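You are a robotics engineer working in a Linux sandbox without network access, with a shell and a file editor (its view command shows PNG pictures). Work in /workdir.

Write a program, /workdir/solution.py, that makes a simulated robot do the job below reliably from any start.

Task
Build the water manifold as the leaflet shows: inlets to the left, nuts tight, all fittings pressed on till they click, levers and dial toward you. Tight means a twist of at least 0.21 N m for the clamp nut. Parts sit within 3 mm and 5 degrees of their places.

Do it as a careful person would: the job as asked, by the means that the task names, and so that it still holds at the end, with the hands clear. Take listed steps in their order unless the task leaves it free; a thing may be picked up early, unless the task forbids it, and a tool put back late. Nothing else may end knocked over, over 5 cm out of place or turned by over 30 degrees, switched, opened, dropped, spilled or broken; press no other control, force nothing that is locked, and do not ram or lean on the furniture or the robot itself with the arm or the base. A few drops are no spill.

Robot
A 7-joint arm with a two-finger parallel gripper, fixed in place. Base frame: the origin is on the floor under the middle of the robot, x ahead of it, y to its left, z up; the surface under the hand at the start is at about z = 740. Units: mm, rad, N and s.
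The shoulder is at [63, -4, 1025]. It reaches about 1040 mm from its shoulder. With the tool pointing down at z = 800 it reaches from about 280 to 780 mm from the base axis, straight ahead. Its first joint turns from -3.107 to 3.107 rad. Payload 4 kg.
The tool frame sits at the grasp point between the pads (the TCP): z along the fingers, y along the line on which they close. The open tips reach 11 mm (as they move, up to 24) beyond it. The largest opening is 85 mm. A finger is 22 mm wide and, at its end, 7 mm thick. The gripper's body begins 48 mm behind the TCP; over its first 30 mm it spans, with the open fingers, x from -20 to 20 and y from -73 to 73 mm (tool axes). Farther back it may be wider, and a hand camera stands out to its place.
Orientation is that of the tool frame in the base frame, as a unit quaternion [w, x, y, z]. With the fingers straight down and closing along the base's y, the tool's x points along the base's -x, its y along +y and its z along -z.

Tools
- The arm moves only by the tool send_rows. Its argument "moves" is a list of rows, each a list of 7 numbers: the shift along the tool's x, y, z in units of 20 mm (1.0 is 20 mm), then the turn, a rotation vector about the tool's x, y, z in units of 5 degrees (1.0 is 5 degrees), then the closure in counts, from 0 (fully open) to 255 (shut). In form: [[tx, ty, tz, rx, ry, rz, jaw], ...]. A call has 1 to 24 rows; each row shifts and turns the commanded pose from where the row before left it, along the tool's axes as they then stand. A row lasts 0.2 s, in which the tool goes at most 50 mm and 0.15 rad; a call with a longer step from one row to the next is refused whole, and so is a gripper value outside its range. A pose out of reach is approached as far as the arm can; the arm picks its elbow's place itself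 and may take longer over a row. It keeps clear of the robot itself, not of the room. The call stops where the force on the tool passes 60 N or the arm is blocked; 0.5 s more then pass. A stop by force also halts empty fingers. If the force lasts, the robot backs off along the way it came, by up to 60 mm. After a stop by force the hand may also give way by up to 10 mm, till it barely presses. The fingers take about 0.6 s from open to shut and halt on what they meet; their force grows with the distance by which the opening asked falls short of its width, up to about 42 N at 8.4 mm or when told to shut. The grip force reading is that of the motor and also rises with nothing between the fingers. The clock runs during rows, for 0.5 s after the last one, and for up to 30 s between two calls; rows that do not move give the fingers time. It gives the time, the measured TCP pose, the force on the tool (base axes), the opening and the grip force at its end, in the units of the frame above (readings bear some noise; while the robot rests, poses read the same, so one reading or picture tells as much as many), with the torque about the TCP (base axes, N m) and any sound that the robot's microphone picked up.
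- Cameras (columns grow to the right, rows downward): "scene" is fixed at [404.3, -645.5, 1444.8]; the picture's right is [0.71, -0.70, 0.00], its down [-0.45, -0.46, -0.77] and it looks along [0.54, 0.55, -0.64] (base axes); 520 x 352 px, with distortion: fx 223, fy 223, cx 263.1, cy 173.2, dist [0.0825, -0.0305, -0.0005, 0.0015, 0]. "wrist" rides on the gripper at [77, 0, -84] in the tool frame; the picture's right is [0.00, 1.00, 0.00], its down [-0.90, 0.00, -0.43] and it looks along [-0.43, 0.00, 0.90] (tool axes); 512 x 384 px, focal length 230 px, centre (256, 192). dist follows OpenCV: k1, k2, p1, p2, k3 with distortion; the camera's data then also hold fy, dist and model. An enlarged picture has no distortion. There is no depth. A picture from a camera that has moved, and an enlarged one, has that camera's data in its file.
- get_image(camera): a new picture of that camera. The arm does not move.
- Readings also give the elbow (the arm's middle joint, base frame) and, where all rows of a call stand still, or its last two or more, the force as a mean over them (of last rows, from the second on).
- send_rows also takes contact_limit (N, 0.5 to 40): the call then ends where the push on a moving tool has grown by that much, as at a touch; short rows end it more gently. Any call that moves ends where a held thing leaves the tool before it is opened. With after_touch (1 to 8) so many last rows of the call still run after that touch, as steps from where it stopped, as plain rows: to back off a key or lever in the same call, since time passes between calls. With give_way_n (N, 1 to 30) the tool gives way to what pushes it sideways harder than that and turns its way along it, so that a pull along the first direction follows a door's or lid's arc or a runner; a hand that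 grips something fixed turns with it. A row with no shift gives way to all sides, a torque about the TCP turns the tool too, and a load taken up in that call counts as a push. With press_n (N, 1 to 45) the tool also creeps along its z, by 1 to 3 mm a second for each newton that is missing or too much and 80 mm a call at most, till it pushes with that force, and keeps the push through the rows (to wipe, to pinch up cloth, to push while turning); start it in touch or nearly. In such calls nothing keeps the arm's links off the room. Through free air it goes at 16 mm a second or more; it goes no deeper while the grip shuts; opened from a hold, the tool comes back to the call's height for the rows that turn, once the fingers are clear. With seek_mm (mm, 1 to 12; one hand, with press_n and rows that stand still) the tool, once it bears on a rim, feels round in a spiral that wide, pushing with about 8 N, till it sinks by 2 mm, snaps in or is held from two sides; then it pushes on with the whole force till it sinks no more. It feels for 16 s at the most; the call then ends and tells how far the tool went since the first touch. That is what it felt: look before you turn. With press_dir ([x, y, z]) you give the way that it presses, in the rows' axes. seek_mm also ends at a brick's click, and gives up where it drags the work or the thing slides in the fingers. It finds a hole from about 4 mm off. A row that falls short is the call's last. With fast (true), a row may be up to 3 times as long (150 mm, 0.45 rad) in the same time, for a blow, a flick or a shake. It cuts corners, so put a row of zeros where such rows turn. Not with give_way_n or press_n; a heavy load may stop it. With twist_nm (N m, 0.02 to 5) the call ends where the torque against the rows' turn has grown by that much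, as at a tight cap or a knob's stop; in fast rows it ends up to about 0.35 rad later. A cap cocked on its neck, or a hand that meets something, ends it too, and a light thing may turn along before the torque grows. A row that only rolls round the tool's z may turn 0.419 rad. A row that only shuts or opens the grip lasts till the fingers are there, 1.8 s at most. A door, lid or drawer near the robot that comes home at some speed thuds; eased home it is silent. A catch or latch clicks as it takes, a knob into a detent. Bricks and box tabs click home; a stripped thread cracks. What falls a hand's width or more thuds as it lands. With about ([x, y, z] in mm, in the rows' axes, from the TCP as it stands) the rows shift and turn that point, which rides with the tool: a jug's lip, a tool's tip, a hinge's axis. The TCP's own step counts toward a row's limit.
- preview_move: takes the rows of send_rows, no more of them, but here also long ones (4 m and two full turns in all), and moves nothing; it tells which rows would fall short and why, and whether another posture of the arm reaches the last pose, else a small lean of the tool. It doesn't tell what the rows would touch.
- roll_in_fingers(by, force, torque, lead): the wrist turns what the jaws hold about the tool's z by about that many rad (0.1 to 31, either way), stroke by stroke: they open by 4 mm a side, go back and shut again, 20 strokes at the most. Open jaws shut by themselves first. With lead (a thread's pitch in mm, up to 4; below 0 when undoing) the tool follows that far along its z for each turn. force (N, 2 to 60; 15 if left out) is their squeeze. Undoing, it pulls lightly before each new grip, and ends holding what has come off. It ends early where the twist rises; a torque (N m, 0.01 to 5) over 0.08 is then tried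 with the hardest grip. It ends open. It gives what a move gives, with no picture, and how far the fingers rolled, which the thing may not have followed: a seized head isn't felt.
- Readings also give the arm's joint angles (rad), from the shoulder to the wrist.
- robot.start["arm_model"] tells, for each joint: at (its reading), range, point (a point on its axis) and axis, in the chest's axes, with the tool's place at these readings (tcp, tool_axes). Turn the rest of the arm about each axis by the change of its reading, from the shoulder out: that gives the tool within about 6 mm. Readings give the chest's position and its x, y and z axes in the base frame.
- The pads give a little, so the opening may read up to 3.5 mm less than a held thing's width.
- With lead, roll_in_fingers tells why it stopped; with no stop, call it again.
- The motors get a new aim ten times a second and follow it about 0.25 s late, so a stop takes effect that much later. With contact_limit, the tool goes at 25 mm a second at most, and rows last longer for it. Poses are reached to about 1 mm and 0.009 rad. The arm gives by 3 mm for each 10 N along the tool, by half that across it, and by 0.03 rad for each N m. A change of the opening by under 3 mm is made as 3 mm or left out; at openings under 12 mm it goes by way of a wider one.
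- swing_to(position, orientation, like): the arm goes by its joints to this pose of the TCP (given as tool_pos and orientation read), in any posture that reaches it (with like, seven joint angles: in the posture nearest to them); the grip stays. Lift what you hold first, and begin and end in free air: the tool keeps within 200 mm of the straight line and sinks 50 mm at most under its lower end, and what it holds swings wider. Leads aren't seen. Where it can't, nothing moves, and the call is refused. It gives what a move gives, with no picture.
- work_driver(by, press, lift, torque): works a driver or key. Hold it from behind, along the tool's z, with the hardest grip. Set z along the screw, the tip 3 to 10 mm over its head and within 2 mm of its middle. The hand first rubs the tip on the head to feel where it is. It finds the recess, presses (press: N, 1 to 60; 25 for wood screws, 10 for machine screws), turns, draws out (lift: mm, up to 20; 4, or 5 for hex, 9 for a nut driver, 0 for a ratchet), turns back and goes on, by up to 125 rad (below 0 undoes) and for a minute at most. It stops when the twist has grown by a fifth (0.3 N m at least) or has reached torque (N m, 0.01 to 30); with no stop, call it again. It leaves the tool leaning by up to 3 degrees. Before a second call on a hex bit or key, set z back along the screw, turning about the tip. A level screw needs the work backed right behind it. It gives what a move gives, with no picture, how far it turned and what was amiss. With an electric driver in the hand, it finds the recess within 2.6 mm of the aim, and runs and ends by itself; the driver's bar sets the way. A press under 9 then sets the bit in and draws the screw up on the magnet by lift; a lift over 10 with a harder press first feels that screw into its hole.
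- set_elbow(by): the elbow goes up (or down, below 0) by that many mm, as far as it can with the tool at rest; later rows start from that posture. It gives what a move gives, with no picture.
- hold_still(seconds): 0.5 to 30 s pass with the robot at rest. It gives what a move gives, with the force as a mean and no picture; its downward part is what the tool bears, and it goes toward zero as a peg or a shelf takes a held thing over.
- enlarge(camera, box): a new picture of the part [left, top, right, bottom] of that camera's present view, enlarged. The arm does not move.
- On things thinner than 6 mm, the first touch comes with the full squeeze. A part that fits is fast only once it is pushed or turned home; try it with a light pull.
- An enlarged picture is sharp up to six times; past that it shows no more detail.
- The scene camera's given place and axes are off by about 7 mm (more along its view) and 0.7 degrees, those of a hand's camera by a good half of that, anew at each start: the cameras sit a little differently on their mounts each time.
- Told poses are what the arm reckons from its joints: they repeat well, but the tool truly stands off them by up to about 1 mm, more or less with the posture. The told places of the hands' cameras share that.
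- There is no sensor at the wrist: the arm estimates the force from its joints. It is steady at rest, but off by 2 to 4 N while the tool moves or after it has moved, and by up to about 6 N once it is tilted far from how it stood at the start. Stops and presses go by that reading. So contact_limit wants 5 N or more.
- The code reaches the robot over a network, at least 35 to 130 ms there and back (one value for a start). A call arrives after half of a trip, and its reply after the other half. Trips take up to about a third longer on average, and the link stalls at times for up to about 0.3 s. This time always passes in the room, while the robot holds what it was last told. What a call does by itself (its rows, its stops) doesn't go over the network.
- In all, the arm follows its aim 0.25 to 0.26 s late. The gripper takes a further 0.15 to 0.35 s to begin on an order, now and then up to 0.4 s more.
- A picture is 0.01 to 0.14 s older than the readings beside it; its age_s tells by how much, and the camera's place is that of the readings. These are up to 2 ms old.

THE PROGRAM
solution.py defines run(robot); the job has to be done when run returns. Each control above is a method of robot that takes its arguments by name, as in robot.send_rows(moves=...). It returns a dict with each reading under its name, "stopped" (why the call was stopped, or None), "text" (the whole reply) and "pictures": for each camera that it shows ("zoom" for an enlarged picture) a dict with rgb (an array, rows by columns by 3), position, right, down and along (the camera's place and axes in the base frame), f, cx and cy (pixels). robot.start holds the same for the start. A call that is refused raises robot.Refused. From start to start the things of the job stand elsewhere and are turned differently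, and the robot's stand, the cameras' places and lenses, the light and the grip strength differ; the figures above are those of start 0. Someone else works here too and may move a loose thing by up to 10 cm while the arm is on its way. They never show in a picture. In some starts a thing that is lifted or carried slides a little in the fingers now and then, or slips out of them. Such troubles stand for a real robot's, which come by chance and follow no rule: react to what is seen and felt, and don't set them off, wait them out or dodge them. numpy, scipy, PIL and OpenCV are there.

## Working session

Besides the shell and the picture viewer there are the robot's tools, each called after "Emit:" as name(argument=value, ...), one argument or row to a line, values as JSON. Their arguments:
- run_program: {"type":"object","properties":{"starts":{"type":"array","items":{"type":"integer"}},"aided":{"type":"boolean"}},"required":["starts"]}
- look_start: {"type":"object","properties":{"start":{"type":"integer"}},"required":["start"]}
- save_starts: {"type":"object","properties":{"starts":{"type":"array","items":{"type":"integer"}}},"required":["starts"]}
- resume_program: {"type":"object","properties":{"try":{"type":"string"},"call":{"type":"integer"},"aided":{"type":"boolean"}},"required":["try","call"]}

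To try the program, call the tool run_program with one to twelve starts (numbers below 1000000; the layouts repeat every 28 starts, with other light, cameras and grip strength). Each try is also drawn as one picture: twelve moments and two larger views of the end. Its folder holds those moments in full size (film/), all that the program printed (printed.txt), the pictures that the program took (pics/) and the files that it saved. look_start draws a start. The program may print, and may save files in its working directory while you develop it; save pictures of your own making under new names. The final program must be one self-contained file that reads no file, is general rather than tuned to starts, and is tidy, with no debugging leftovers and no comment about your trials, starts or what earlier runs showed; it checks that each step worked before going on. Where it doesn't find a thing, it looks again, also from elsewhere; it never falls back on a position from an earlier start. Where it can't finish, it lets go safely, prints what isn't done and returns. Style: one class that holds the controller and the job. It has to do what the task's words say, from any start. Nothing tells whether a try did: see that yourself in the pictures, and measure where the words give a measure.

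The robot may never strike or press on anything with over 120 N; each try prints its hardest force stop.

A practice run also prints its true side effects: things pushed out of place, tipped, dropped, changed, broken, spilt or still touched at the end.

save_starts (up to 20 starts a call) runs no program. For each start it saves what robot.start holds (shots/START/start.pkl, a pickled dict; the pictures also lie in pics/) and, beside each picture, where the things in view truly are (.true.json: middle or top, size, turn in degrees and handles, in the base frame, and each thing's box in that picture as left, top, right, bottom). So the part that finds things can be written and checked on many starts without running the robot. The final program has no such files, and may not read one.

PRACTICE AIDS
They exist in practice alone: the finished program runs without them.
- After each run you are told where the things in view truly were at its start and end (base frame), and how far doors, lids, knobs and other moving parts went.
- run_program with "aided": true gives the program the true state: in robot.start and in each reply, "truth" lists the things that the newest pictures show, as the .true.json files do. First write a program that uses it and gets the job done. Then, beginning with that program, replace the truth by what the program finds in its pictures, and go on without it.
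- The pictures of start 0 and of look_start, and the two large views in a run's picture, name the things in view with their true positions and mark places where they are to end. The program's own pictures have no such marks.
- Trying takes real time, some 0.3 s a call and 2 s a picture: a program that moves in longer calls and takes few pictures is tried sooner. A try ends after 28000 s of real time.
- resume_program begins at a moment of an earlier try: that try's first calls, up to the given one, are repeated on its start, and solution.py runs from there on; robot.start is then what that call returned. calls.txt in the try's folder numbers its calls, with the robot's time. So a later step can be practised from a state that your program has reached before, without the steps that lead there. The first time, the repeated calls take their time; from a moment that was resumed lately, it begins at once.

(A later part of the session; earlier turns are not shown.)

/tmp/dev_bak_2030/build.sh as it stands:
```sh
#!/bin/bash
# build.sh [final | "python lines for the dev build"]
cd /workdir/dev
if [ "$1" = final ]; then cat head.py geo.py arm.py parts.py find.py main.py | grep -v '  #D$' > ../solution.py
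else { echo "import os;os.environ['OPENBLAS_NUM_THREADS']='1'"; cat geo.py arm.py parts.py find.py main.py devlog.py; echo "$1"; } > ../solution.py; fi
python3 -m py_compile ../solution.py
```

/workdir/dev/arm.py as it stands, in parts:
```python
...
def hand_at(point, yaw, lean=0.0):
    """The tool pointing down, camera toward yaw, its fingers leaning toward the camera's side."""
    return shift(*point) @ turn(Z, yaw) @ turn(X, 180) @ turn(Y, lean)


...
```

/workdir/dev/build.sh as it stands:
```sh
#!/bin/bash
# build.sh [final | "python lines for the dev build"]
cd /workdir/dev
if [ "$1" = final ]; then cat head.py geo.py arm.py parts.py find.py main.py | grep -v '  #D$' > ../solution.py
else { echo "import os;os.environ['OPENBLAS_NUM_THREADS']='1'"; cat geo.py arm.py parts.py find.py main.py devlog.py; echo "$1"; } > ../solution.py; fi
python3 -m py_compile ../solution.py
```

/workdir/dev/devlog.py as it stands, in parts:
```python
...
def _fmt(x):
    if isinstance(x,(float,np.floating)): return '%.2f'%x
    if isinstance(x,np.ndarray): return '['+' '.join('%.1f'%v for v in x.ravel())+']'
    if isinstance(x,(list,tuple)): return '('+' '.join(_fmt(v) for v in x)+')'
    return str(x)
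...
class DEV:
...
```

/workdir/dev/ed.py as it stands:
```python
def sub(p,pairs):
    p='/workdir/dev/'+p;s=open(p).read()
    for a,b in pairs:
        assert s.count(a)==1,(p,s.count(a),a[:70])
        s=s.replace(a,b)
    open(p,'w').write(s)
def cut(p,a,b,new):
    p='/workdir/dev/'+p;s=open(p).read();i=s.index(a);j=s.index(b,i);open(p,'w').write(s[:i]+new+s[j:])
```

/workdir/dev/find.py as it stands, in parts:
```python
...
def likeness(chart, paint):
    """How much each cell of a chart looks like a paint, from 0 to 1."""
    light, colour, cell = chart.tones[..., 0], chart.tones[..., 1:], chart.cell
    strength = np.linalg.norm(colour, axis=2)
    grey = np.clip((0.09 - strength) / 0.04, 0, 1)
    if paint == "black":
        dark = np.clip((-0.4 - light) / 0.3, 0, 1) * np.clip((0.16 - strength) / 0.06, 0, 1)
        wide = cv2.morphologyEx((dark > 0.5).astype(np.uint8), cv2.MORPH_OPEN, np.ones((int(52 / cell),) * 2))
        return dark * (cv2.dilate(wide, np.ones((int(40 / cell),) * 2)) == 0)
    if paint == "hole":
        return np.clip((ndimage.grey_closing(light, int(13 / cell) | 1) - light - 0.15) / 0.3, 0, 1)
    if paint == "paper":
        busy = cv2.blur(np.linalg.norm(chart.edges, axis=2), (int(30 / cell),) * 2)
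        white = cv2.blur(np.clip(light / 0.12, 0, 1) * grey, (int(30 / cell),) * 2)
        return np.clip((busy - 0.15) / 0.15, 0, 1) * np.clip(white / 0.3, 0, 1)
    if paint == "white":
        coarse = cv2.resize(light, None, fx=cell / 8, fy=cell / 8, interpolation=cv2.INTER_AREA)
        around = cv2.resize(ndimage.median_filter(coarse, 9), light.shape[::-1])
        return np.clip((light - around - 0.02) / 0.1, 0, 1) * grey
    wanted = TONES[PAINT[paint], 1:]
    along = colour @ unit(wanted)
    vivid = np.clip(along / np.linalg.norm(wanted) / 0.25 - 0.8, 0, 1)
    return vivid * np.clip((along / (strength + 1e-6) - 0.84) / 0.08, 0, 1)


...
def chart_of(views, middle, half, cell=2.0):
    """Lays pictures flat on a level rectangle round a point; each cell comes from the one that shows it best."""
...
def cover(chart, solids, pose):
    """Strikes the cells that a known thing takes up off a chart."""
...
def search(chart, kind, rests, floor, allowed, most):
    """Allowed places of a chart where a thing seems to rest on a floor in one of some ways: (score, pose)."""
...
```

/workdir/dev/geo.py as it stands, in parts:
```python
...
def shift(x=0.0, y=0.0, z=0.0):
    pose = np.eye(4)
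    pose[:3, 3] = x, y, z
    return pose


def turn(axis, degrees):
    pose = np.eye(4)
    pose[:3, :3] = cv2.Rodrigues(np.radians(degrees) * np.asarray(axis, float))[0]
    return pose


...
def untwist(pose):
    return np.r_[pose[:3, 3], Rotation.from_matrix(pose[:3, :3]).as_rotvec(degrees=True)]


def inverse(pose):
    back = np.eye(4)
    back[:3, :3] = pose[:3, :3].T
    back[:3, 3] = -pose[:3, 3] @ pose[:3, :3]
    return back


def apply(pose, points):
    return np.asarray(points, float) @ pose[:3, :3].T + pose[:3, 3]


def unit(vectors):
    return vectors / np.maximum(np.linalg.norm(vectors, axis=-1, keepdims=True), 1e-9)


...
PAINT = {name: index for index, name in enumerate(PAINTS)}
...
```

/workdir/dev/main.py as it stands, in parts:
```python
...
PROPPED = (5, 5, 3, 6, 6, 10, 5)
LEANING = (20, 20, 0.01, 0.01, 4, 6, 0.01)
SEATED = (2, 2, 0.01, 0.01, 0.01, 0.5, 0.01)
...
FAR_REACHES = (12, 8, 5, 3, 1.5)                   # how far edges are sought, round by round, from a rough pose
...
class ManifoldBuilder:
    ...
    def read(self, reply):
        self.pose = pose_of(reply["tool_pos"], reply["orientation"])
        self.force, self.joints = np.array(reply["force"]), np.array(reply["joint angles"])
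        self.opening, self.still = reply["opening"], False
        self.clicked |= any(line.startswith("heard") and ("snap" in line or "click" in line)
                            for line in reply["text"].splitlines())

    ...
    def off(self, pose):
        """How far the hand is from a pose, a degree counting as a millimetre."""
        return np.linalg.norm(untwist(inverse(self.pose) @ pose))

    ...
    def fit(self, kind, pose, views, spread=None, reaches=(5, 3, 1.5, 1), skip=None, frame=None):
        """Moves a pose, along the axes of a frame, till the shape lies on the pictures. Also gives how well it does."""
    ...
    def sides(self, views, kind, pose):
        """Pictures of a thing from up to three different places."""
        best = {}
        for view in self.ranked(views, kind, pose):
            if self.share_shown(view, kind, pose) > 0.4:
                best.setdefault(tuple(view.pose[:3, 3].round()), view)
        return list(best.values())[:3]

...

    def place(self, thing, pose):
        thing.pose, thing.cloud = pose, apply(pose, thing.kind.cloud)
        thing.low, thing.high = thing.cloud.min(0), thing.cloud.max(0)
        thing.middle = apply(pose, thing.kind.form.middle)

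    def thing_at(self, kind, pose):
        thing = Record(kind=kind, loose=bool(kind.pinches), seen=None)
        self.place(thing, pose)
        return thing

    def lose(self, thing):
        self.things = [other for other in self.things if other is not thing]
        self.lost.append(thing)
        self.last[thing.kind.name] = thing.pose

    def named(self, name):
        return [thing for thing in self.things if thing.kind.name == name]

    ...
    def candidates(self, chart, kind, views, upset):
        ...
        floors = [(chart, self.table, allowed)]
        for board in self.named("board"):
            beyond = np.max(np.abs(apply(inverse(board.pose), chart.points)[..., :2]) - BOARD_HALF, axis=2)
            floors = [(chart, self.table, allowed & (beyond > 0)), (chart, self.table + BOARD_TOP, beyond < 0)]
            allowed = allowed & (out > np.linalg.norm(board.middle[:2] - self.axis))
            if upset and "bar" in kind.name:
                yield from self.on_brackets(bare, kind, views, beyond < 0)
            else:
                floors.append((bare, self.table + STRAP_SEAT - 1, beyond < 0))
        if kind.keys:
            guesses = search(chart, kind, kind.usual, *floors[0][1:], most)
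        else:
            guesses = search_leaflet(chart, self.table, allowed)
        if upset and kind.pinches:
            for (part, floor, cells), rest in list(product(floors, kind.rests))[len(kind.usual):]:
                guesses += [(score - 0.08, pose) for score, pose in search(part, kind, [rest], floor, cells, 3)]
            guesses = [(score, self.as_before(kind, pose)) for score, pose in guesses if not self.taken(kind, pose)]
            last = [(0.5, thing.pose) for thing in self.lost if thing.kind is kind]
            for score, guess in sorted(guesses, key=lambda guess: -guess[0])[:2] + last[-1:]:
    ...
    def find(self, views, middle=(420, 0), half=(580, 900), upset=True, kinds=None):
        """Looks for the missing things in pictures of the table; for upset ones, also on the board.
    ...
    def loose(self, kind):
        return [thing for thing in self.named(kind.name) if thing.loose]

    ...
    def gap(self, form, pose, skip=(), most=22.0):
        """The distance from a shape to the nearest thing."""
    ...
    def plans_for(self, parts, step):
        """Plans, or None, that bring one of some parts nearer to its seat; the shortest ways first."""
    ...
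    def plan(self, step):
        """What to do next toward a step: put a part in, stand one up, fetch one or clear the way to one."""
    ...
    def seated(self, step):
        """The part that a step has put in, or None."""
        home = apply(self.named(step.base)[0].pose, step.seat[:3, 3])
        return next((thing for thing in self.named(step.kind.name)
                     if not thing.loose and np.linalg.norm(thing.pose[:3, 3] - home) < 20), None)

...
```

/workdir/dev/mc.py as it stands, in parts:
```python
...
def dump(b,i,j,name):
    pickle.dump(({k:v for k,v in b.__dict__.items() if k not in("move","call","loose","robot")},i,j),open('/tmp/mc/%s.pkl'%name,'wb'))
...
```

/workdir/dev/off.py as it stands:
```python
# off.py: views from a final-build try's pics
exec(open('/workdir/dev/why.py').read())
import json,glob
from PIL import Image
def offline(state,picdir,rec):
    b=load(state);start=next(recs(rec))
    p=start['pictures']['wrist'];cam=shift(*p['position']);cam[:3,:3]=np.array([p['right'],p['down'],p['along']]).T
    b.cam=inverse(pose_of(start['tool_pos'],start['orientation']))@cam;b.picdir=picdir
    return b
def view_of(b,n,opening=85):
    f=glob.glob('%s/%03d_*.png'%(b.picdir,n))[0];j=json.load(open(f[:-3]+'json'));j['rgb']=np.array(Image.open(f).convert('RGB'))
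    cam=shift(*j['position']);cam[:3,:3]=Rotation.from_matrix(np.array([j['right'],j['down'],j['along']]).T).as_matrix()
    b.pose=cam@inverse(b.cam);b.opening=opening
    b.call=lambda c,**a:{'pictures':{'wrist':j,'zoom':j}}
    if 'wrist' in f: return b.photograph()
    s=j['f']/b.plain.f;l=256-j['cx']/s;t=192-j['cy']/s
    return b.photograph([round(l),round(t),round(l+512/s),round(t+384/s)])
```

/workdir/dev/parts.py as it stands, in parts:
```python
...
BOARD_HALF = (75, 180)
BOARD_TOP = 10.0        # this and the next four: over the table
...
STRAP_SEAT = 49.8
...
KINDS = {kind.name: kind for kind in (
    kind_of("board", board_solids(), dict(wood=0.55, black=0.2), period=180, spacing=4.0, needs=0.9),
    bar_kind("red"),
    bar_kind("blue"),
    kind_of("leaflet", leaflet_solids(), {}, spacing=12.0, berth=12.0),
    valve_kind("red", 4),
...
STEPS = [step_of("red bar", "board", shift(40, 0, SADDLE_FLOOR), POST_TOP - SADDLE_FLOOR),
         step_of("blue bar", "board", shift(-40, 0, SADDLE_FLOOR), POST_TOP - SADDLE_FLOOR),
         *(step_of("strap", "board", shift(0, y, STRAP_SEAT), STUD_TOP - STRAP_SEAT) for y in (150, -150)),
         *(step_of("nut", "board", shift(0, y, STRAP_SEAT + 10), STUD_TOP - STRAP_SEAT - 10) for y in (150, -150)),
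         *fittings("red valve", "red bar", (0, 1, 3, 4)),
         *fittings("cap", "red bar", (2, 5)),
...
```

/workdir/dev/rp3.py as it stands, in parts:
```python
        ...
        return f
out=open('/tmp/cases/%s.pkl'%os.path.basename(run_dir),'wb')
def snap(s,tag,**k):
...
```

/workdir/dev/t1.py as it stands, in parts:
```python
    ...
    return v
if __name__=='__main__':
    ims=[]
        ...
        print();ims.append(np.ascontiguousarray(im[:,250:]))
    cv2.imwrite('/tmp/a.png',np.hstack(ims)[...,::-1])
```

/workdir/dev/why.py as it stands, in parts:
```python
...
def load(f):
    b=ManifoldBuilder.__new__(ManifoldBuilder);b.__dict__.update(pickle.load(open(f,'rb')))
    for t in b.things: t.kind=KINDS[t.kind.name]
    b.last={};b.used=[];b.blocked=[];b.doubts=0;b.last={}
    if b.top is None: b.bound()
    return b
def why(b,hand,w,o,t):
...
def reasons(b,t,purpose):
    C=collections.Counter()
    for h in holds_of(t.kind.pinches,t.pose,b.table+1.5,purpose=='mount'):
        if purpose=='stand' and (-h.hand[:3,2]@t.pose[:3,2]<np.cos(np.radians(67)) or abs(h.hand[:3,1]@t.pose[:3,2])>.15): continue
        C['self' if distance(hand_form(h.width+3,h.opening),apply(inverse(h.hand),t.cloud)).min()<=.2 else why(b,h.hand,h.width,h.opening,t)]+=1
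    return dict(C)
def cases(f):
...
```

```bash
cd /workdir; for r in 032_start68 033_start48 033_start52 041_start48 041_start52 041_start55 041_start57 041_start64 041_start70; do echo "== $r $(ls runs/$r/rec.pkl 2>/dev/null)"; grep -A7 "DROP strap\|FORCED strap" runs/$r/log.txt | cut -c1-150 | grep -v "heard\|InterruptedError" | head -14; done; ls /tmp/cases
```

```text
== 032_start68 runs/032_start68/rec.pkl
#193 284s p44 DROP strap [551.0 -244.1 860.1]
#199 290s p47 find strap ((1.58 0) (1.45 6) (0.97 0) (0.90 3))
#199 290s p47 plan strap [566.1 -242.6 744.7] (to [620.0 -200.0 739.7] up) yaw -74 lean 14 w 37 q [-0.1 0.0 1.0 0.0]
#203 296s p49 plan strap [566.8 -242.0 744.7] (to [620.0 -200.0 739.7] up) yaw -74 lean 14 w 37 q [0.0 -0.2 1.5 -0.7]
#209 306s p49 pick strap 22.10 [-0.8 -0.1 -0.3 0.3 0.1 -0.2]
#214 312s p51 grasp strap [-0.4 -1.0 0.1 -0.1 -0.1 -0.3] 0.89
#217 316s p51 down [-0.1 -0.4 -0.1] [0.4 -0.0 -0.1] [-0.4 -0.7 1.3]
== 033_start48 runs/033_start48/rec.pkl
#182 309s p38 DROP strap [217.4 499.3 867.8]
#188 315s p41 find strap ((0.77 0) (0.70 7) (0.67 0) (0.67 0))
#192 319s p44 find strap ((0.71 0) (0.70 0) (0.69 0) (0.68 0))
#196 323s p47 find strap ((0.87 0) (0.77 9) (0.76 0) (0.75 0))
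#196 323s p47 plan strap [189.1 781.2 745.0] (to [400.0 580.0 740.0] up) yaw 42 lean 25 w 37 q [-0.0 -0.0 0.8 0.1]
#200 330s p49 plan strap [188.9 781.5 745.0] (to [400.0 580.0 740.0] up) yaw 42 lean 25 w 37 q [0.2 0.1 0.9 -0.9]
#205 339s p49 pick strap 22.00 [-0.4 0.0 -0.3 0.2 -0.3 0.2]
== 033_start52 runs/033_start52/rec.pkl
#252 353s p63 DROP strap [780.5 190.1 793.7]
#259 362s p66 find strap ((1.29 0) (0.78 0) (0.69 0) (0.68 0))
#259 362s p66 plan strap [779.9 198.5 744.9] (to [700.0 220.0 739.9] up) yaw 83 lean 25 w 37 q [-0.5 0.2 1.1 -0.2]
#265 371s p68 plan strap [781.1 200.3 744.9] (to [700.0 220.0 739.9] up) yaw 83 lean 25 w 37 q [-0.2 -0.2 1.3 1.4]
#272 381s p68 pick strap 22.10 [0.0 -0.1 -0.0 -0.2 0.4 -0.0]
#276 385s p70 grasp strap [0.3 -0.6 0.6 -0.1 0.1 0.1] 0.90
#281 391s p70 down [-0.0 0.3 -0.2] [0.4 -0.1 0.1] [-0.5 -1.1 -1.8]
== 041_start48 runs/041_start48/rec.pkl
#107 177s p28 FORCED strap -29.00 [-32.6 204.5 103.3]
#117 186s p34 find strap ((1.59 0) (0.86 0) (0.81 0) (0.61 0))
#117 186s p34 plan strap [168.7 552.3 744.9] (to [420.0 560.0 739.9] up) yaw 47 lean 14 w 37 q [-0.2 0.2 0.9 -0.6]
#120 193s p36 LOST red valve [121.8 580.1 750.5] 0.47 False
#120 193s p36 find red valve ((1.50 90) (0.80 90) (0.61 0) (0.55 89) (0.50 0) (0.50 89))
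#120 193s p36 plan strap [169.1 553.4 744.9] mount yaw 47 lean 0 w 29 q [-0.0 0.3 0.7 -0.9]
#123 196s p38 plan strap [169.1 552.8 744.9] mount yaw 47 lean 0 w 29 q [-0.2 0.1 1.1 -0.6]
--
#191 289s p48 FORCED strap -1.89 [-23.7 -178.5 103.7]
#201 297s p54 find strap ((0.66 0) (0.65 0) (0.63 0) (0.58 0))
#205 302s p57 find strap ((0.80 0) (0.65 0) (0.63 0) (0.58 0))
#231 331s p72 find strap ((1.01 0) (0.88 0) (0.86 0) (0.84 0))
#259 363s p90 find strap ((0.96 0) (0.79 0) (0.79 0) (0.76 0))
#259 363s p90 TROUBLE RuntimeError('no strap is to be found') ((do_step 1871) (persist 1862) (advance 1826) (seek 1271))
== 041_start52 runs/041_start52/rec.pkl
#163 233s p50 FORCED strap 27.46 [-3.1 143.9 103.6]
#175 244s p56 find strap ((1.22 0) (0.80 0) (0.75 0) (0.67 0))
#175 244s p56 plan strap [249.2 503.4 744.9] mount yaw 15 lean 0 w 37 q [-0.5 0.1 0.9 -0.4]
#178 249s p58 plan strap [248.6 505.0 744.9] mount yaw 15 lean 0 w 37 q [-0.4 0.3 1.0 -1.2]
#186 260s p58 pick strap 22.10 [-0.7 -0.8 0.2 -0.0 0.2 -0.0]
#188 262s p58   > send_rows stopped in row 4: the held thing left the tool; the commanded pose is now the measured one () [-0.2 0.1 0.0]
#188 262s p58 DROP strap [249.8 503.0 832.6]
#200 273s p64 find strap ((1.52 0) (0.85 0) (0.84 0) (0.64 0))
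#200 273s p64 plan strap [250.7 505.0 744.9] mount yaw 17 lean 0 w 37 q [-0.7 0.1 0.9 -0.4]
#203 278s p66 plan strap [249.9 506.4 744.9] mount yaw 17 lean 0 w 37 q [-0.5 0.4 1.1 -1.2]
#208 286s p66 pick strap 22.10 [-0.3 0.4 0.3 0.1 -0.3 0.1]
#213 291s p68 grasp strap [1.2 -1.4 0.6 -0.5 -0.8 -0.0] 0.97
#213 291s p68 aim strap [290.0 432.9 789.7] [0.0 -0.7 -0.0] 0.94
--
== 041_start55 runs/041_start55/rec.pkl
#111 178s p28 FORCED strap -6.13 [-12.4 188.9 104.1]
#121 186s p34 find strap ((1.54 0) (1.07 0) (1.01 0) (0.90 0))
#121 186s p34 plan strap [469.8 232.1 744.6] mount yaw 0 lean 0 w 29 q [-0.1 0.2 0.9 -0.5]
#125 192s p36 plan strap [468.8 231.0 744.6] mount yaw 0 lean 0 w 29 q [0.0 -0.0 0.9 -0.5]
#130 200s p36 pick strap 22.10 [-0.1 0.3 -0.3 0.2 -0.0 -0.1]
#135 206s p38 grasp strap [-0.1 0.3 0.4 0.0 0.2 0.2] 0.90
#135 206s p38 aim strap [458.6 149.9 789.4] [-0.3 -0.9 -0.0] 0.94
--
#163 246s p42 FORCED strap 35.62 [0.6 -148.9 104.1]
#173 254s p48 find strap ((0.84 0) (0.83 0) (0.72 0) (0.71 0))
#177 258s p51 find strap ((0.84 0) (0.83 0) (0.72 0) (0.71 0))
#202 285s p66 find strap ((0.94 7) (0.87 8) (0.81 0) (0.76 0))
#230 314s p84 find strap ((0.93 0) (0.91 0) (0.89 0) (0.86 0))
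#230 314s p84 TROUBLE RuntimeError('no strap is to be found') ((do_step 1871) (persist 1862) (advance 1826) (seek 1271))
== 041_start57 runs/041_start57/rec.pkl
#133 206s p32 FORCED strap -25.76 [4.7 210.1 103.8]
#143 214s p38 find strap ((0.94 0) (0.71 6) (0.71 0) (0.71 0))
#147 219s p41 find strap ((0.75 0) (0.75 0) (0.74 1) (0.71 0))
#147 219s p41 plan cap [672.5 382.5 752.4] (to [520.0 280.0 739.5] up) yaw 0 lean 14 w 40 q [0.1 -0.1 0.8 0.2]
#151 226s p43 plan cap [674.1 382.8 752.4] (to [520.0 280.0 739.5] up) yaw 0 lean 14 w 40 q [0.3 -0.1 1.0 -0.6]
#158 237s p43 pick cap 24.80 [0.3 -0.2 -1.5 0.1 0.5 0.2]
#163 243s p45 grasp cap [2.4 -0.9 -4.4 0.2 -6.5 0.0] 0.83
== 041_start64 runs/041_start64/rec.pkl
#114 179s p28 FORCED strap 1.78 [-10.1 181.4 104.4]
#124 187s p34 find strap ((1.05 0) (0.69 0) (0.69 0) (0.65 0))
#128 192s p37 find strap ((0.84 5) (0.71 8) (0.69 0) (0.68 0))
#128 192s p37 plan strap [677.2 232.7 744.8] mount yaw 33 lean 0 w 37 q [0.2 -0.1 0.7 0.3]
#132 198s p39 plan strap [676.2 231.7 744.8] mount yaw 33 lean 0 w 37 q [0.2 -0.2 1.3 0.3]
#137 206s p39 pick strap 22.10 [0.6 -0.1 -0.7 -0.0 0.1 0.4]
#143 213s p41 grasp strap [-0.3 -0.5 0.3 -0.0 -0.1 -0.4] 0.94
--
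#444 778s p87 DROP strap [620.8 140.9 790.9]
#455 788s p93 find strap ((1.45 0) (1.04 0) (0.88 0) (0.84 0))
#459 792s p96 find strap ((1.03 2) (0.95 3) (0.81 0) (0.80 0))
#459 792s p96 plan strap [620.4 142.2 744.8] mount yaw 88 lean 0 w 37 q [-0.0 -0.1 0.8 0.2]
#463 798s p98 plan strap [620.8 141.1 744.8] mount yaw 88 lean 0 w 37 q [-0.3 0.2 1.1 1.1]
#471 809s p98 pick strap 22.10 [-0.4 -0.3 -0.3 -0.3 0.2 0.0]
== 041_start70 runs/041_start70/rec.pkl
#143 248s p35 FORCED strap 13.35 [-9.5 130.3 104.6]
#153 258s p41 find strap ((0.88 0) (0.71 6) (0.70 0) (0.67 0))
#157 263s p44 find strap ((0.81 0) (0.70 0) (0.67 0) (0.62 0))
#157 263s p44 plan strap [637.4 -635.7 744.2] rake yaw -74 lean 35 w 40 q [-0.0 -0.2 0.8 0.4]
#162 272s p46 plan strap [638.6 -635.9 744.2] rake yaw -74 lean 35 w 40 q [0.5 -0.2 0.7 -0.6]
#175 292s p46 plan strap [620.2 -568.0 744.2] (to [640.0 -120.0 739.2] up) yaw 15 lean 35 w 37 q [0.6 -0.1 0.6 -0.6]
#181 301s p48 plan strap [620.2 -567.2 744.2] (to [640.0 -120.0 739.2] up) yaw 15 lean 35 w 37 q [-0.3 -0.3 1.3 1.4]
032_start62.pkl
033_start48.pkl
033_start52.pkl
033_start54.pkl
033_start55.pkl
033_start60.pkl
033_start62.pkl
033_start64.pkl
033_start67.pkl
035_start48.pkl
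035_start64.pkl
041_start48.pkl
041_start52.pkl
041_start55.pkl
041_start57.pkl
041_start64.pkl
041_start70.pkl
```

```bash
cd /workdir; cat > /tmp/c2.py <<'EOF'
exec(open('/workdir/dev/off.py').read())
b=offline('/workdir/runs/049_start126/state3.pkl','/workdir/runs/048_start126/pics','/workdir/runs/049_start126/rec.pkl')
LOG=lambda *a:print(*[_fmt(x) for x in a])
K=KINDS['strap'];t=b.loose(K)[0];b.place(t,shift(560,-280,850));b.lose(t)
views=[view_of(b,n) for n in (211,212,213,215,216,218,220,221,222)]
for tilt in (20,25,30):
  P=shift(563,-284,774)@turn(Z,3)@turn(Y,tilt)@shift(0,0,-5)
  vs=b.sides(views,K,P);t0=time.time()
  p,f=b.fit(K,P,vs,PROPPED,FAR_REACHES);print(tilt,len(vs),[v.f for v in vs],f,apply(p,K.form.middle),untwist(p)[3:],b.gap(K.form,p),time.time()-t0,[b.fit(K,p,[v],PROPPED,(1.5,))[1] for v in vs])
t=b.thing_at(K,p);b.things.append(t);b.lost=[];b.pose=hand_at((500,-200,1000),0,0);b.opening=85
t0=time.time();pl=b.plan(STEPS[3]);DEV.plan(b,pl);print(time.time()-t0)
b.things.pop()
chart=chart_of(views,(560,-280,b.table+BOARD_TOP),(320,320))
board=b.named('board')[0];beyond=np.max(np.abs(apply(inverse(board.pose),chart.points)[...,:2])-BOARD_HALF,axis=2)
for tilts in ((0,),(15,-15),(28,-28)):
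  t0=time.time()
  for s,p in search(chart,K,[shift(0,0,30)@turn(Y,a) for a in tilts],b.table,beyond<70,6): print(tilts,'%.2f'%s,_fmt(apply(p,K.form.middle)),_fmt(p[:3,0]*10))
  print(time.time()-t0)
EOF
timeout 200 python3 /tmp/c2.py
```

```text
20 3 [460.8, 230.4, 230.4] 0.5819890090409501 [ 562.07754665 -284.49510019  774.49996743] [-4.63581318 23.09587693  3.27437154] 0.16242518484193624 0.07690072059631348 [0.4998059759410168, 0.5564912280701754, 0.8970792767732961]
25 3 [460.8, 230.4, 230.4] 0.5679362267493356 [ 562.15391498 -284.66075698  774.79315413] [-6.85190334 23.48231699  3.5940677 ] 0.5046552975137502 0.07060909271240234 [0.6138306138306139, 0.5844522968197879, 0.8780487804878049]
30 3 [460.8, 230.4, 230.4] 0.6173496540713145 [ 562.21538201 -284.78151837  774.9970479 ] [-8.46642443 23.72443615  3.88366968] 0.6976071444465788 0.07552623748779297 [0.6326609775019396, 0.5886120996441281, 0.9181286549707601]
plan strap [562.2 -284.8 775.0] (to [640.3 -117.9 770.3] lying) yaw 5 lean 0 w 37 q [-0.1 0.0 0.9 0.1]
0.08548235893249512
(0,) 0.59 [422.0 -144.0 774.7] [0.0 10.0 0.0]
(0,) 0.54 [420.0 -238.0 774.7] [0.0 10.0 0.0]
(0,) 0.51 [464.0 -42.0 774.7] [10.0 0.0 0.0]
(0,) 0.50 [420.0 -190.0 774.7] [0.0 10.0 0.0]
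(0,) 0.51 [420.0 -162.0 774.7] [0.0 10.0 0.0]
(0,) 0.48 [504.0 -142.0 774.7] [0.5 10.0 0.0]
0.5365371704101562
(15, -15) 0.64 [420.0 -130.7 774.5] [0.0 9.7 -2.6]
(15, -15) 0.52 [464.7 -41.9 774.5] [-9.6 1.0 -2.6]
(15, -15) 0.60 [420.0 -191.3 774.5] [0.0 9.7 2.6]
(15, -15) 0.58 [420.0 -223.3 774.5] [0.0 9.7 2.6]
(15, -15) 0.46 [502.0 -301.3 774.5] [0.0 9.7 2.6]
(15, -15) 0.56 [420.0 -164.7 774.5] [0.0 9.7 -2.6]
0.777937650680542
(28, -28) 0.61 [422.0 -142.4 774.1] [-0.1 8.8 4.7]
(28, -28) 0.60 [420.0 -186.4 774.1] [-0.1 -8.8 -4.7]
(28, -28) 0.58 [420.0 -222.4 774.1] [-0.1 8.8 4.7]
(28, -28) 0.59 [506.3 -127.7 774.1] [-1.1 -8.8 4.7]
(28, -28) 0.28 [462.3 -39.7 774.1] [8.8 1.0 -4.7]
(28, -28) 0.64 [420.0 -83.6 774.1] [-0.1 8.8 -4.7]
1.379255771636963
```

```bash
cd /workdir; cat > /tmp/c3.py <<'EOF'
exec(open('/workdir/dev/why.py').read())
ims=[]
for r,ns in (('041_start48',(205,)),('041_start55',(177,)),('041_start57',(147,)),('041_start64',(128,)),('041_start70',(157,)),('033_start48',(196,))):
  for tag,n,b,k in cases('/tmp/cases/%s.pkl'%r):
    if n in ns:
      print(r,n,len(k['views']),k['args']);vs=k['views']
      for v in (vs[2],vs[5]):
        im=v.rgb.copy();cv2.putText(im,r,(4,14),0,.5,(255,255,0));ims.append(cv2.resize(im,(400,300)))
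      with open('/tmp/s_%s.pkl'%r,'wb') as f: pickle.dump((b,k),f)
      break
cv2.imwrite('/tmp/a.png',np.vstack([np.hstack(ims[i:i+4]) for i in range(0,len(ims),4)])[...,::-1])
EOF
timeout 200 python3 /tmp/c3.py
```

```text
041_start48 205 9 (array([433.27411136, 253.25047209, 843.58842165]), (320, 320))
041_start55 177 9 (array([ 460.09701562, -148.14414428,  843.68772471]), (320, 320))
041_start57 147 9 (array([515.34072821, 210.52421022, 843.28903189]), (320, 320))
041_start64 128 9 (array([450.13728837, 132.12469924, 844.18861297]), (320, 320))
041_start70 157 9 (array([451.50275729, -69.00673824, 843.78699396]), (320, 320))
033_start48 196 9 (array([220.10203552, 502.97776651, 845.58289793]), (320, 320))
```

View /tmp/a.png

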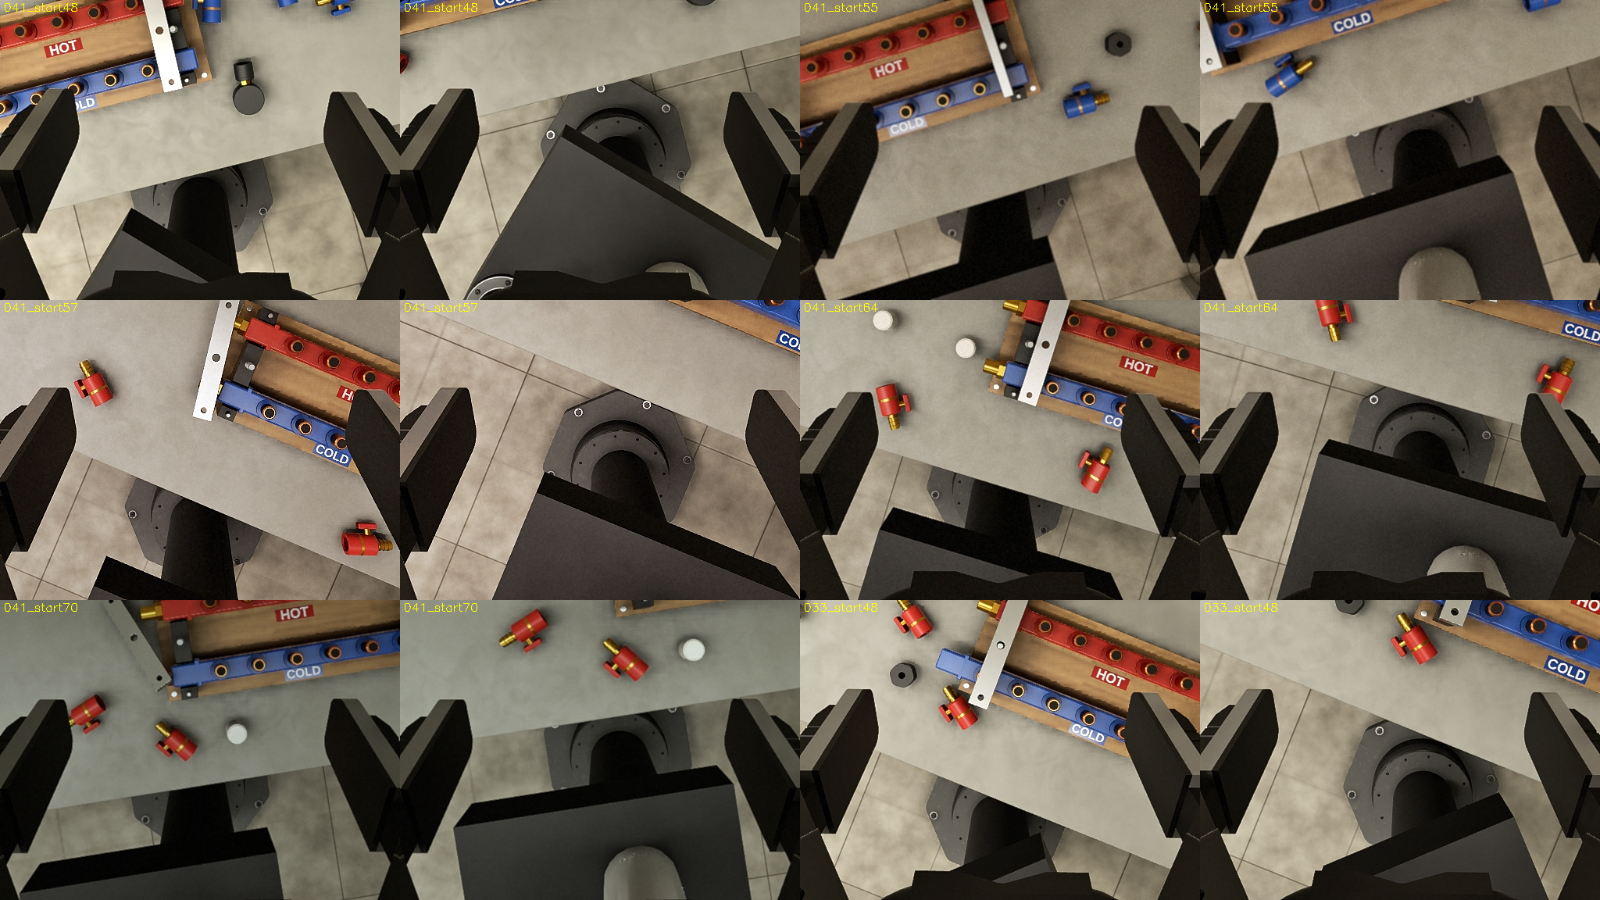

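```bash
cd /workdir/dev; cat ed.py; cp main.py main_047.py.bak; cp find.py find_047.py.bak; cp parts.py parts_047.py.bak; cat > /tmp/e.py <<'EOF'
exec(open('/workdir/dev/ed.py').read())
sub('find.py',[('''        return np.clip((ndimage.grey_closing(light, int(13 / cell) | 1) - light - 0.15) / 0.3, 0, 1)
''','''        in_steel = np.clip((0.2 - cv2.blur(strength, (int(13 / cell) | 1,) * 2)) / 0.08, 0, 1)
        return in_steel * np.clip((ndimage.grey_closing(light, int(13 / cell) | 1) - light - 0.15) / 0.3, 0, 1)
''')])
sub('main.py',[('''LEANING = (20''','''FALLEN = (10, 10, 10, 10, 10, 10, 0.01)
LEANING = (20'''),
('''    def place(self, thing, pose):
''','''    def on_bars(self, kind, views):
        """Rated poses of a strap that may have fallen on the bars or against them. It takes two places or more."""
        board = self.named("board")[0]
        eyes = [view.pose[:3, 3] for view in self.sides(views, board.kind, board.pose)]
        for eye, (height, tilts) in product(eyes if len(eyes) > 1 else (), ((STRAP_SEAT, (0,)), (28, (22, -22)))):
            pictures = [view for view in views if np.linalg.norm(view.pose[:3, 3] - eye) < 5]
            chart = chart_of(pictures, (*board.middle[:2], self.table + height + 10), (330, 330))
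            near = np.max(np.abs(apply(inverse(board.pose), chart.points)[..., :2]) - BOARD_HALF, axis=2) < 70
            for other in self.named(kind.name):
                cover(chart, kind.form.solids, other.pose)
            for score, guess in search(chart, kind, [turn(Y, tilt) for tilt in tilts], self.table + height, near, 1):
                sides, ray = self.sides(views, kind, guess), unit(eye - guess[:3, 3])
                starts = (shift(*(rise * ray)) @ guess @ turn(Y, tilt) for rise, tilt in product((0, 14, -14), repeat=2))
                fits = (self.fit(kind, start, sides, FALLEN, FAR_REACHES[1:]) for start in starts)
                pose, found = max(fits, key=lambda fit: fit[1])
                LOG("on_bars", score, found, len(sides), apply(pose, kind.form.middle), 10 * pose[:3, 0], 10 * pose[:3, 1], self.gap(kind.form, pose))  #D
                if len(sides) > 1 and abs(self.gap(kind.form, pose)) < 4:
                    yield score + found, pose

    def place(self, thing, pose):
'''),
('''            else:
                floors.append((bare, self.table + STRAP_SEAT - 1, beyond < 0))
''','''            elif upset and kind.name == "strap":
                yield from self.on_bars(kind, views)
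            else:
                floors.append((bare, self.table + STRAP_SEAT - 1, beyond < 0))
''')])
EOF
python3 /tmp/e.py; ./build.sh; cat > /tmp/c4.py <<'EOF'
exec(open('/workdir/dev/off.py').read())
LOG=lambda *a:print('   ',*[_fmt(x) for x in a])
K=KINDS['strap']
def allcases():
  b=offline('/workdir/runs/049_start126/state3.pkl','/workdir/runs/048_start126/pics','/workdir/runs/049_start126/rec.pkl')
  t=b.loose(K)[0];b.place(t,shift(560,-280,850));b.lose(t)
  yield '126',b,dict(views=[view_of(b,n) for n in (211,212,213,215,216,218,220,221,222)],args=((560,-280,850),(320,320)))
  for r in ('041_start48','041_start55','041_start57','041_start64','041_start70','033_start48'):
    b,k=pickle.load(open('/tmp/s_%s.pkl'%r,'rb'))
    for t in b.things+b.lost: t.kind=KINDS[t.kind.name]
    yield r,b,k
if __name__=='__main__':
 for r,b,k in allcases():
  print(r);t0=time.time();old=b.named('strap');b.find(k['views'],*k['args']);print('   time',time.time()-t0)
  for t in b.named('strap'):
    if not any(t is o for o in old):
      print('   FOUND',_fmt(t.middle),_fmt(10*t.pose[:3,0]),_fmt(10*t.pose[:3,2]));b.opening=85;b.used=[];b.blocked=[];b.doubts=0
      pl=next(filter(None,b.plans_for([t],STEPS[3 if b.seated(STEPS[2]) else 2])),None)
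      if pl: DEV.plan(b,pl)
      else: print('   NO PLAN')
EOF
cd ..; timeout 300 python3 /tmp/c4.py
```

```text
def sub(p,pairs):
    p='/workdir/dev/'+p;s=open(p).read()
    for a,b in pairs:
        assert s.count(a)==1,(p,s.count(a),a[:70])
        s=s.replace(a,b)
    open(p,'w').write(s)
def cut(p,a,b,new):
    p='/workdir/dev/'+p;s=open(p).read();i=s.index(a);j=s.index(b,i);open(p,'w').write(s[:i]+new+s[j:])
126
    on_bars 0.47 1.00 3 [418.5 -224.0 778.4] [0.1 10.0 0.3] [-10.0 0.1 -0.1] -1.42
    on_bars 0.50 0.97 3 [423.4 -219.5 760.8] [0.1 10.0 0.9] [-10.0 0.1 0.0] -4.92
    on_bars 0.43 0.99 3 [417.8 -244.1 778.4] [0.1 10.0 0.5] [-10.0 0.1 -0.1] -1.90
    on_bars 0.59 0.68 3 [561.7 -284.9 776.5] [9.2 0.4 -4.0] [-1.3 9.7 -2.0] 0.81
    on_bars 0.40 0.58 3 [418.7 -286.1 781.0] [0.6 9.7 2.4] [-10.0 0.4 0.6] -4.96
    on_bars 0.52 0.65 3 [417.2 -298.1 768.2] [0.0 9.8 -1.9] [-10.0 0.0 -0.1] -4.89
    find strap ((1.47 2) (1.42 2) (1.27 26) (0.45 0))
   time 7.835684061050415
   FOUND [561.7 -284.9 776.5] [9.2 0.4 -4.0] [3.8 2.3 8.9]
   NO PLAN
041_start48
    on_bars 0.57 0.86 3 [419.5 303.0 797.8] [7.2 6.9 -0.0] [-6.9 7.2 -0.4] 1.24
    on_bars 0.55 0.84 3 [419.8 303.2 796.7] [7.2 6.9 0.3] [-6.9 7.2 -0.4] 0.49
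    on_bars 0.61 0.86 3 [419.5 303.0 797.8] [7.2 6.9 -0.0] [-6.9 7.2 -0.4] 1.25
    on_bars 0.43 1.00 2 [257.7 405.0 762.0] [-6.8 7.2 -1.3] [-7.0 -6.9 -1.8] -4.99
    on_bars 0.65 0.86 3 [419.5 303.0 797.8] [7.2 6.9 -0.0] [-6.9 7.2 -0.4] 1.25
    on_bars 0.57 0.84 3 [419.5 303.0 797.3] [7.2 6.9 -0.1] [-6.9 7.2 -0.4] 1.11
    find strap ((1.51 2) (1.47 2) (1.44 2) (1.41 2))
   time 7.145003318786621
   FOUND [419.5 303.0 797.8] [7.2 6.9 -0.0] [-0.3 0.3 10.0]
   NO PLAN
041_start55
    on_bars 0.45 0.74 1 [392.1 62.7 796.2] [-0.0 10.0 -0.4] [-10.0 -0.0 -0.3] 1.04
    on_bars 0.50 1.00 2 [421.0 30.2 759.9] [-0.2 9.9 -1.3] [-10.0 -0.1 0.7] -4.96
    on_bars 0.45 0.95 2 [422.0 -46.2 779.5] [-0.0 10.0 -0.5] [-9.8 -0.1 -1.7] -0.87
    on_bars 0.55 0.87 2 [419.1 -54.4 759.0] [0.3 9.2 -4.0] [-10.0 -0.1 -0.9] -4.99
    on_bars 0.32 0.44 3 [466.5 -146.6 773.1] [9.7 0.8 -2.4] [-0.9 10.0 -0.3] -4.97
    on_bars 0.42 0.48 3 [461.7 -149.2 759.1] [-9.9 0.1 -1.1] [-0.1 -10.0 -0.2] -4.93
    find strap ((1.39 10) (0.84 0) (0.77 0) (0.72 0))
   time 6.489710330963135
041_start57
    on_bars 0.53 0.86 3 [502.5 189.2 788.3] [9.9 1.6 -0.4] [-1.6 9.9 -0.1] -3.60
    on_bars 0.51 0.83 3 [502.5 189.2 787.8] [9.9 1.6 -0.4] [-1.7 9.9 -0.2] -3.95
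    on_bars 0.59 0.86 3 [502.5 189.2 788.2] [9.9 1.6 -0.4] [-1.6 9.9 -0.1] -3.89
    on_bars 0.54 0.85 3 [502.4 189.2 787.6] [9.8 1.6 -0.6] [-1.7 9.9 -0.2] -4.98
    on_bars 0.66 0.86 3 [502.5 189.2 788.3] [9.9 1.6 -0.4] [-1.6 9.9 -0.1] -3.56
    on_bars 0.58 0.85 3 [502.4 189.2 787.6] [9.8 1.6 -0.6] [-1.7 9.9 -0.2] -4.97
    find strap ((1.52 2) (1.44 2) (1.38 2) (1.34 2))
   time 9.171077728271484
041_start64
    on_bars 0.59 0.87 3 [465.9 82.3 796.1] [10.0 -0.2 -0.2] [0.2 10.0 -0.4] 0.32
    on_bars 0.51 0.87 3 [465.9 82.2 795.5] [-10.0 0.2 0.3] [-0.2 -10.0 0.4] -0.40
    on_bars 0.63 0.87 3 [465.9 82.3 796.1] [10.0 -0.2 -0.2] [0.2 10.0 -0.4] 0.32
    on_bars 0.63 0.87 3 [465.8 82.3 796.0] [10.0 -0.2 -0.1] [0.2 10.0 -0.5] 0.85
    on_bars 0.63 0.87 3 [465.9 82.3 796.1] [10.0 -0.2 -0.2] [0.2 10.0 -0.4] 0.32
    on_bars 0.64 0.87 3 [465.8 82.3 795.8] [10.0 -0.2 -0.2] [0.2 10.0 -0.5] 0.02
    find strap ((1.52 3) (1.50 2) (1.50 2) (1.50 2))
   time 7.809941530227661
   FOUND [465.8 82.3 795.8] [10.0 -0.2 -0.2] [0.2 0.5 10.0]
   NO PLAN
041_start70
    on_bars 0.48 0.97 3 [418.0 -178.7 777.1] [0.0 10.0 -0.1] [-10.0 0.0 -0.7] -1.81
    on_bars 0.50 0.47 3 [417.8 -86.8 774.9] [-0.6 9.4 -3.5] [-10.0 -0.8 -0.4] -4.97
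    on_bars 0.46 0.96 3 [424.5 -156.9 787.1] [0.0 10.0 0.1] [-10.0 0.0 0.2] -4.12
    on_bars 0.62 1.00 3 [423.1 -148.0 767.0] [0.2 9.9 1.2] [-10.0 0.0 0.9] -4.99
    on_bars 0.46 0.88 3 [418.4 -140.2 778.6] [0.0 10.0 0.2] [-10.0 0.0 -0.9] -1.64
    on_bars 0.53 0.92 3 [418.1 -145.6 776.8] [0.1 10.0 0.4] [-10.0 0.1 -0.8] -2.17
    find strap ((1.46 4) (1.44 5) (1.35 5) (0.81 0))
   time 8.968908548355103
033_start48
    on_bars 0.58 0.84 3 [218.1 502.4 812.6] [6.9 7.1 -1.4] [-7.2 7.0 0.2] -4.86
    on_bars 0.61 0.99 3 [256.4 408.9 763.8] [-7.0 7.1 0.4] [-6.9 -7.0 1.9] -4.98
    on_bars 0.48 0.86 3 [218.0 502.4 812.4] [6.9 7.1 -1.4] [-7.1 7.0 0.5] -5.00
    on_bars 0.45 0.85 3 [218.0 502.5 812.4] [6.9 7.1 -1.3] [-7.1 7.0 0.5] -4.93
    on_bars 0.55 0.83 3 [218.1 502.4 812.6] [6.9 7.1 -1.4] [-7.2 7.0 0.2] -4.86
    on_bars 0.54 0.91 3 [254.4 407.6 759.0] [-6.8 6.5 3.3] [-7.0 -7.1 -0.6] -4.92
    find strap ((0.77 0) (0.76 0) (0.73 0) (0.66 0))
   time 6.596806526184082
```

```bash
cd /workdir/dev; cat > /tmp/e.py <<'EOF'
exec(open('/workdir/dev/ed.py').read())
cut('main.py','    def on_bars(','    def place(','''    def on_bars(self, kind, views):
        """Rated poses of a strap that may have fallen on the bars or against them. It takes two places or more."""
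        board = self.named("board")[0]
        eyes = [view.pose[:3, 3] for view in self.sides(views, board.kind, board.pose)]
        for eye, (height, tilts) in product(eyes if len(eyes) > 1 else (), ((STRAP_SEAT, (0,)), (26, (20, -20)))):
            pictures = [view for view in views if np.linalg.norm(view.pose[:3, 3] - eye) < 5]
            chart = chart_of(pictures, (*board.middle[:2], self.table + height + 10), (330, 330))
            near = np.max(np.abs(apply(inverse(board.pose), chart.points)[..., :2]) - BOARD_HALF, axis=2) < 70
            for other in self.things:
                cover(chart, [solid for solid in other.kind.form.solids
                              if other.kind is kind or solid[0] == PAINT["copper"]], other.pose)
            for score, guess in search(chart, kind, [turn(Y, tilt) for tilt in tilts], self.table + height, near, 1):
                sides, ray = self.sides(views, kind, guess), unit(eye - guess[:3, 3])
                starts = [shift(*(up * ray)) @ guess @ turn(Y, tilt) for up, tilt in product((0, 12, -12), repeat=2)]
                fits = [self.fit(kind, start, sides, FALLEN, FAR_REACHES[1:], frame=start) for start in starts]
                for pose, found in fits if len(sides) > 1 else ():
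                    gap = self.gap(kind.form, pose)
                    if abs(gap) < 4 and found == max(f for p, f in fits): LOG("on_bars", score, found, len(sides), apply(pose, kind.form.middle), 10 * pose[:3, 0], 10 * pose[:3, 1], gap)  #D
                    if abs(gap) < 4:
                        yield score + found, shift(0, 0, -gap) @ pose

''')
sub('main.py',[('FALLEN = (10, 10, 10, 10, 10, 10, 0.01)','FALLEN = (10, 10, 10, 1, 10, 10, 0.01)')])
EOF
python3 /tmp/e.py; ./build.sh; python3 - <<'EOF'
s=open('/tmp/c4.py').read()
s=s.replace("      else: print('   NO PLAN')","""      else:
        print('   NO PLAN',reasons(b,t,'mount'),reasons(b,t,'x'))
        for b.doubts in (1,2):
          pl=next(filter(None,b.plans_for([t],STEPS[3 if b.seated(STEPS[2]) else 2])),None)
          if pl: print(b.doubts);DEV.plan(b,pl);break""")
open('/tmp/c4.py','w').write(s)
EOF
cd ..; timeout 300 python3 /tmp/c4.py
```

```text
126
    on_bars 0.32 0.21 3 [401.0 -323.6 815.5] [-0.9 8.8 -4.6] [-9.9 -1.1 -0.2] 0.42
    on_bars 0.59 0.62 3 [561.7 -284.1 774.7] [9.2 0.5 -3.9] [-0.5 10.0 -0.0] 0.60
    on_bars 0.49 0.63 3 [561.8 -284.1 774.5] [9.2 0.5 -3.9] [-0.4 10.0 0.2] 0.60
    find strap ((1.20 23) (1.20 22) (1.20 22) (1.20 25))
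   time 8.670790910720825
   FOUND [561.7 -284.1 774.1] [9.2 0.5 -3.9] [3.9 0.2 9.2]
    plan strap [561.7 -284.1 774.1] (to [639.9 -118.0 767.9] lying) yaw 2 lean 0 w 37 q [-0.1 0.0 0.9 0.1]
041_start48
    on_bars 0.55 0.86 3 [419.4 303.0 798.3] [7.2 6.9 -0.1] [-6.9 7.2 -0.0] 1.43
    on_bars 0.48 0.83 3 [419.7 303.0 796.6] [7.2 6.9 -0.1] [-6.9 7.2 0.0] 1.29
    on_bars 0.61 0.85 3 [419.4 303.0 798.1] [7.2 6.9 -0.1] [-6.9 7.2 -0.0] 1.43
    on_bars 0.44 0.84 3 [419.6 303.0 796.8] [7.2 6.9 -0.1] [-6.9 7.2 -0.1] 1.27
    on_bars 0.62 0.85 3 [419.4 303.0 798.2] [7.2 6.9 -0.0] [-6.9 7.2 -0.0] 1.44
    on_bars 0.54 0.85 3 [419.6 303.0 796.9] [7.2 6.9 -0.2] [-6.9 7.2 -0.1] 1.24
    find strap ((1.48 0) (1.47 1) (1.47 1) (1.47 1))
   time 7.431691408157349
   FOUND [419.4 303.0 796.8] [7.2 6.9 -0.0] [0.0 0.0 10.0]
   NO PLAN {'ik': 10, 'gap:board': 7, 'gap:red bar': 2, 'gap:blue bar': 1} {'ik': 122, 'gap:board': 33, 'ikhover': 16, 'gap:red bar': 6, 'gap:blue bar': 3}
2
    plan strap [419.4 303.0 796.8] mount yaw 43 lean 0 w 37 q [0.6 -0.2 0.7 0.3]
041_start55
    on_bars 0.43 0.46 3 [461.4 -155.4 808.8] [10.0 0.2 0.1] [-0.2 10.0 0.0] -3.50
    find strap ((0.89 0) (0.88 0) (0.84 0) (0.77 0))
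   time 6.966514348983765
041_start57
    on_bars 0.53 0.87 3 [502.5 189.2 788.3] [9.9 1.6 -0.4] [-1.6 9.9 -0.0] -3.83
    on_bars 0.59 0.87 3 [502.5 189.2 788.3] [9.9 1.6 -0.4] [-1.6 9.9 -0.0] -3.81
    on_bars 0.66 0.88 3 [502.5 189.2 788.3] [9.9 1.6 -0.4] [-1.6 9.9 -0.0] -3.78
    find strap ((1.53 2) (1.52 2) (1.52 1) (1.52 2))
   time 9.10233211517334
   FOUND [502.5 189.2 792.1] [9.9 1.6 -0.4] [0.4 0.1 10.0]
    plan strap [502.5 189.2 792.1] mount yaw 9 lean 0 w 29 q [0.1 -0.1 0.8 0.2]
041_start64
    on_bars 0.56 0.84 3 [465.7 82.4 797.0] [10.0 -0.2 -0.0] [0.2 10.0 -0.0] 2.60
    on_bars 0.48 0.84 3 [465.8 82.3 796.0] [-10.0 0.2 0.2] [-0.2 -10.0 0.0] 0.76
    on_bars 0.60 0.84 3 [465.7 82.5 797.6] [10.0 -0.2 0.1] [0.2 10.0 -0.0] 2.67
    on_bars 0.54 0.83 3 [465.8 82.3 796.3] [-10.0 0.2 0.2] [-0.2 -10.0 0.0] 1.30
    on_bars 0.58 0.84 3 [465.8 82.4 796.5] [10.0 -0.2 -0.2] [0.2 10.0 -0.1] 1.45
    on_bars 0.61 0.84 3 [465.8 82.2 796.2] [10.0 -0.2 -0.2] [0.2 10.0 -0.1] 0.95
    find strap ((1.45 1) (1.45 2) (1.45 1) (1.44 3))
   time 7.330744028091431
   FOUND [465.8 82.2 795.3] [10.0 -0.2 -0.2] [0.2 0.1 10.0]
   NO PLAN {'gap:board': 16, 'gap:red bar': 4} {'gap:board': 60, 'ik': 100, 'gap:red bar': 20}
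1
    plan strap [465.8 82.2 795.3] mount yaw -1 lean 0 w 37 q [0.2 -0.1 0.7 0.3]
041_start70
    find strap ((0.81 0) (0.79 14) (0.78 15) (0.70 0))
   time 6.958948612213135
033_start48
    find strap ((0.77 0) (0.76 0) (0.73 0) (0.66 0))
   time 8.099694013595581
```

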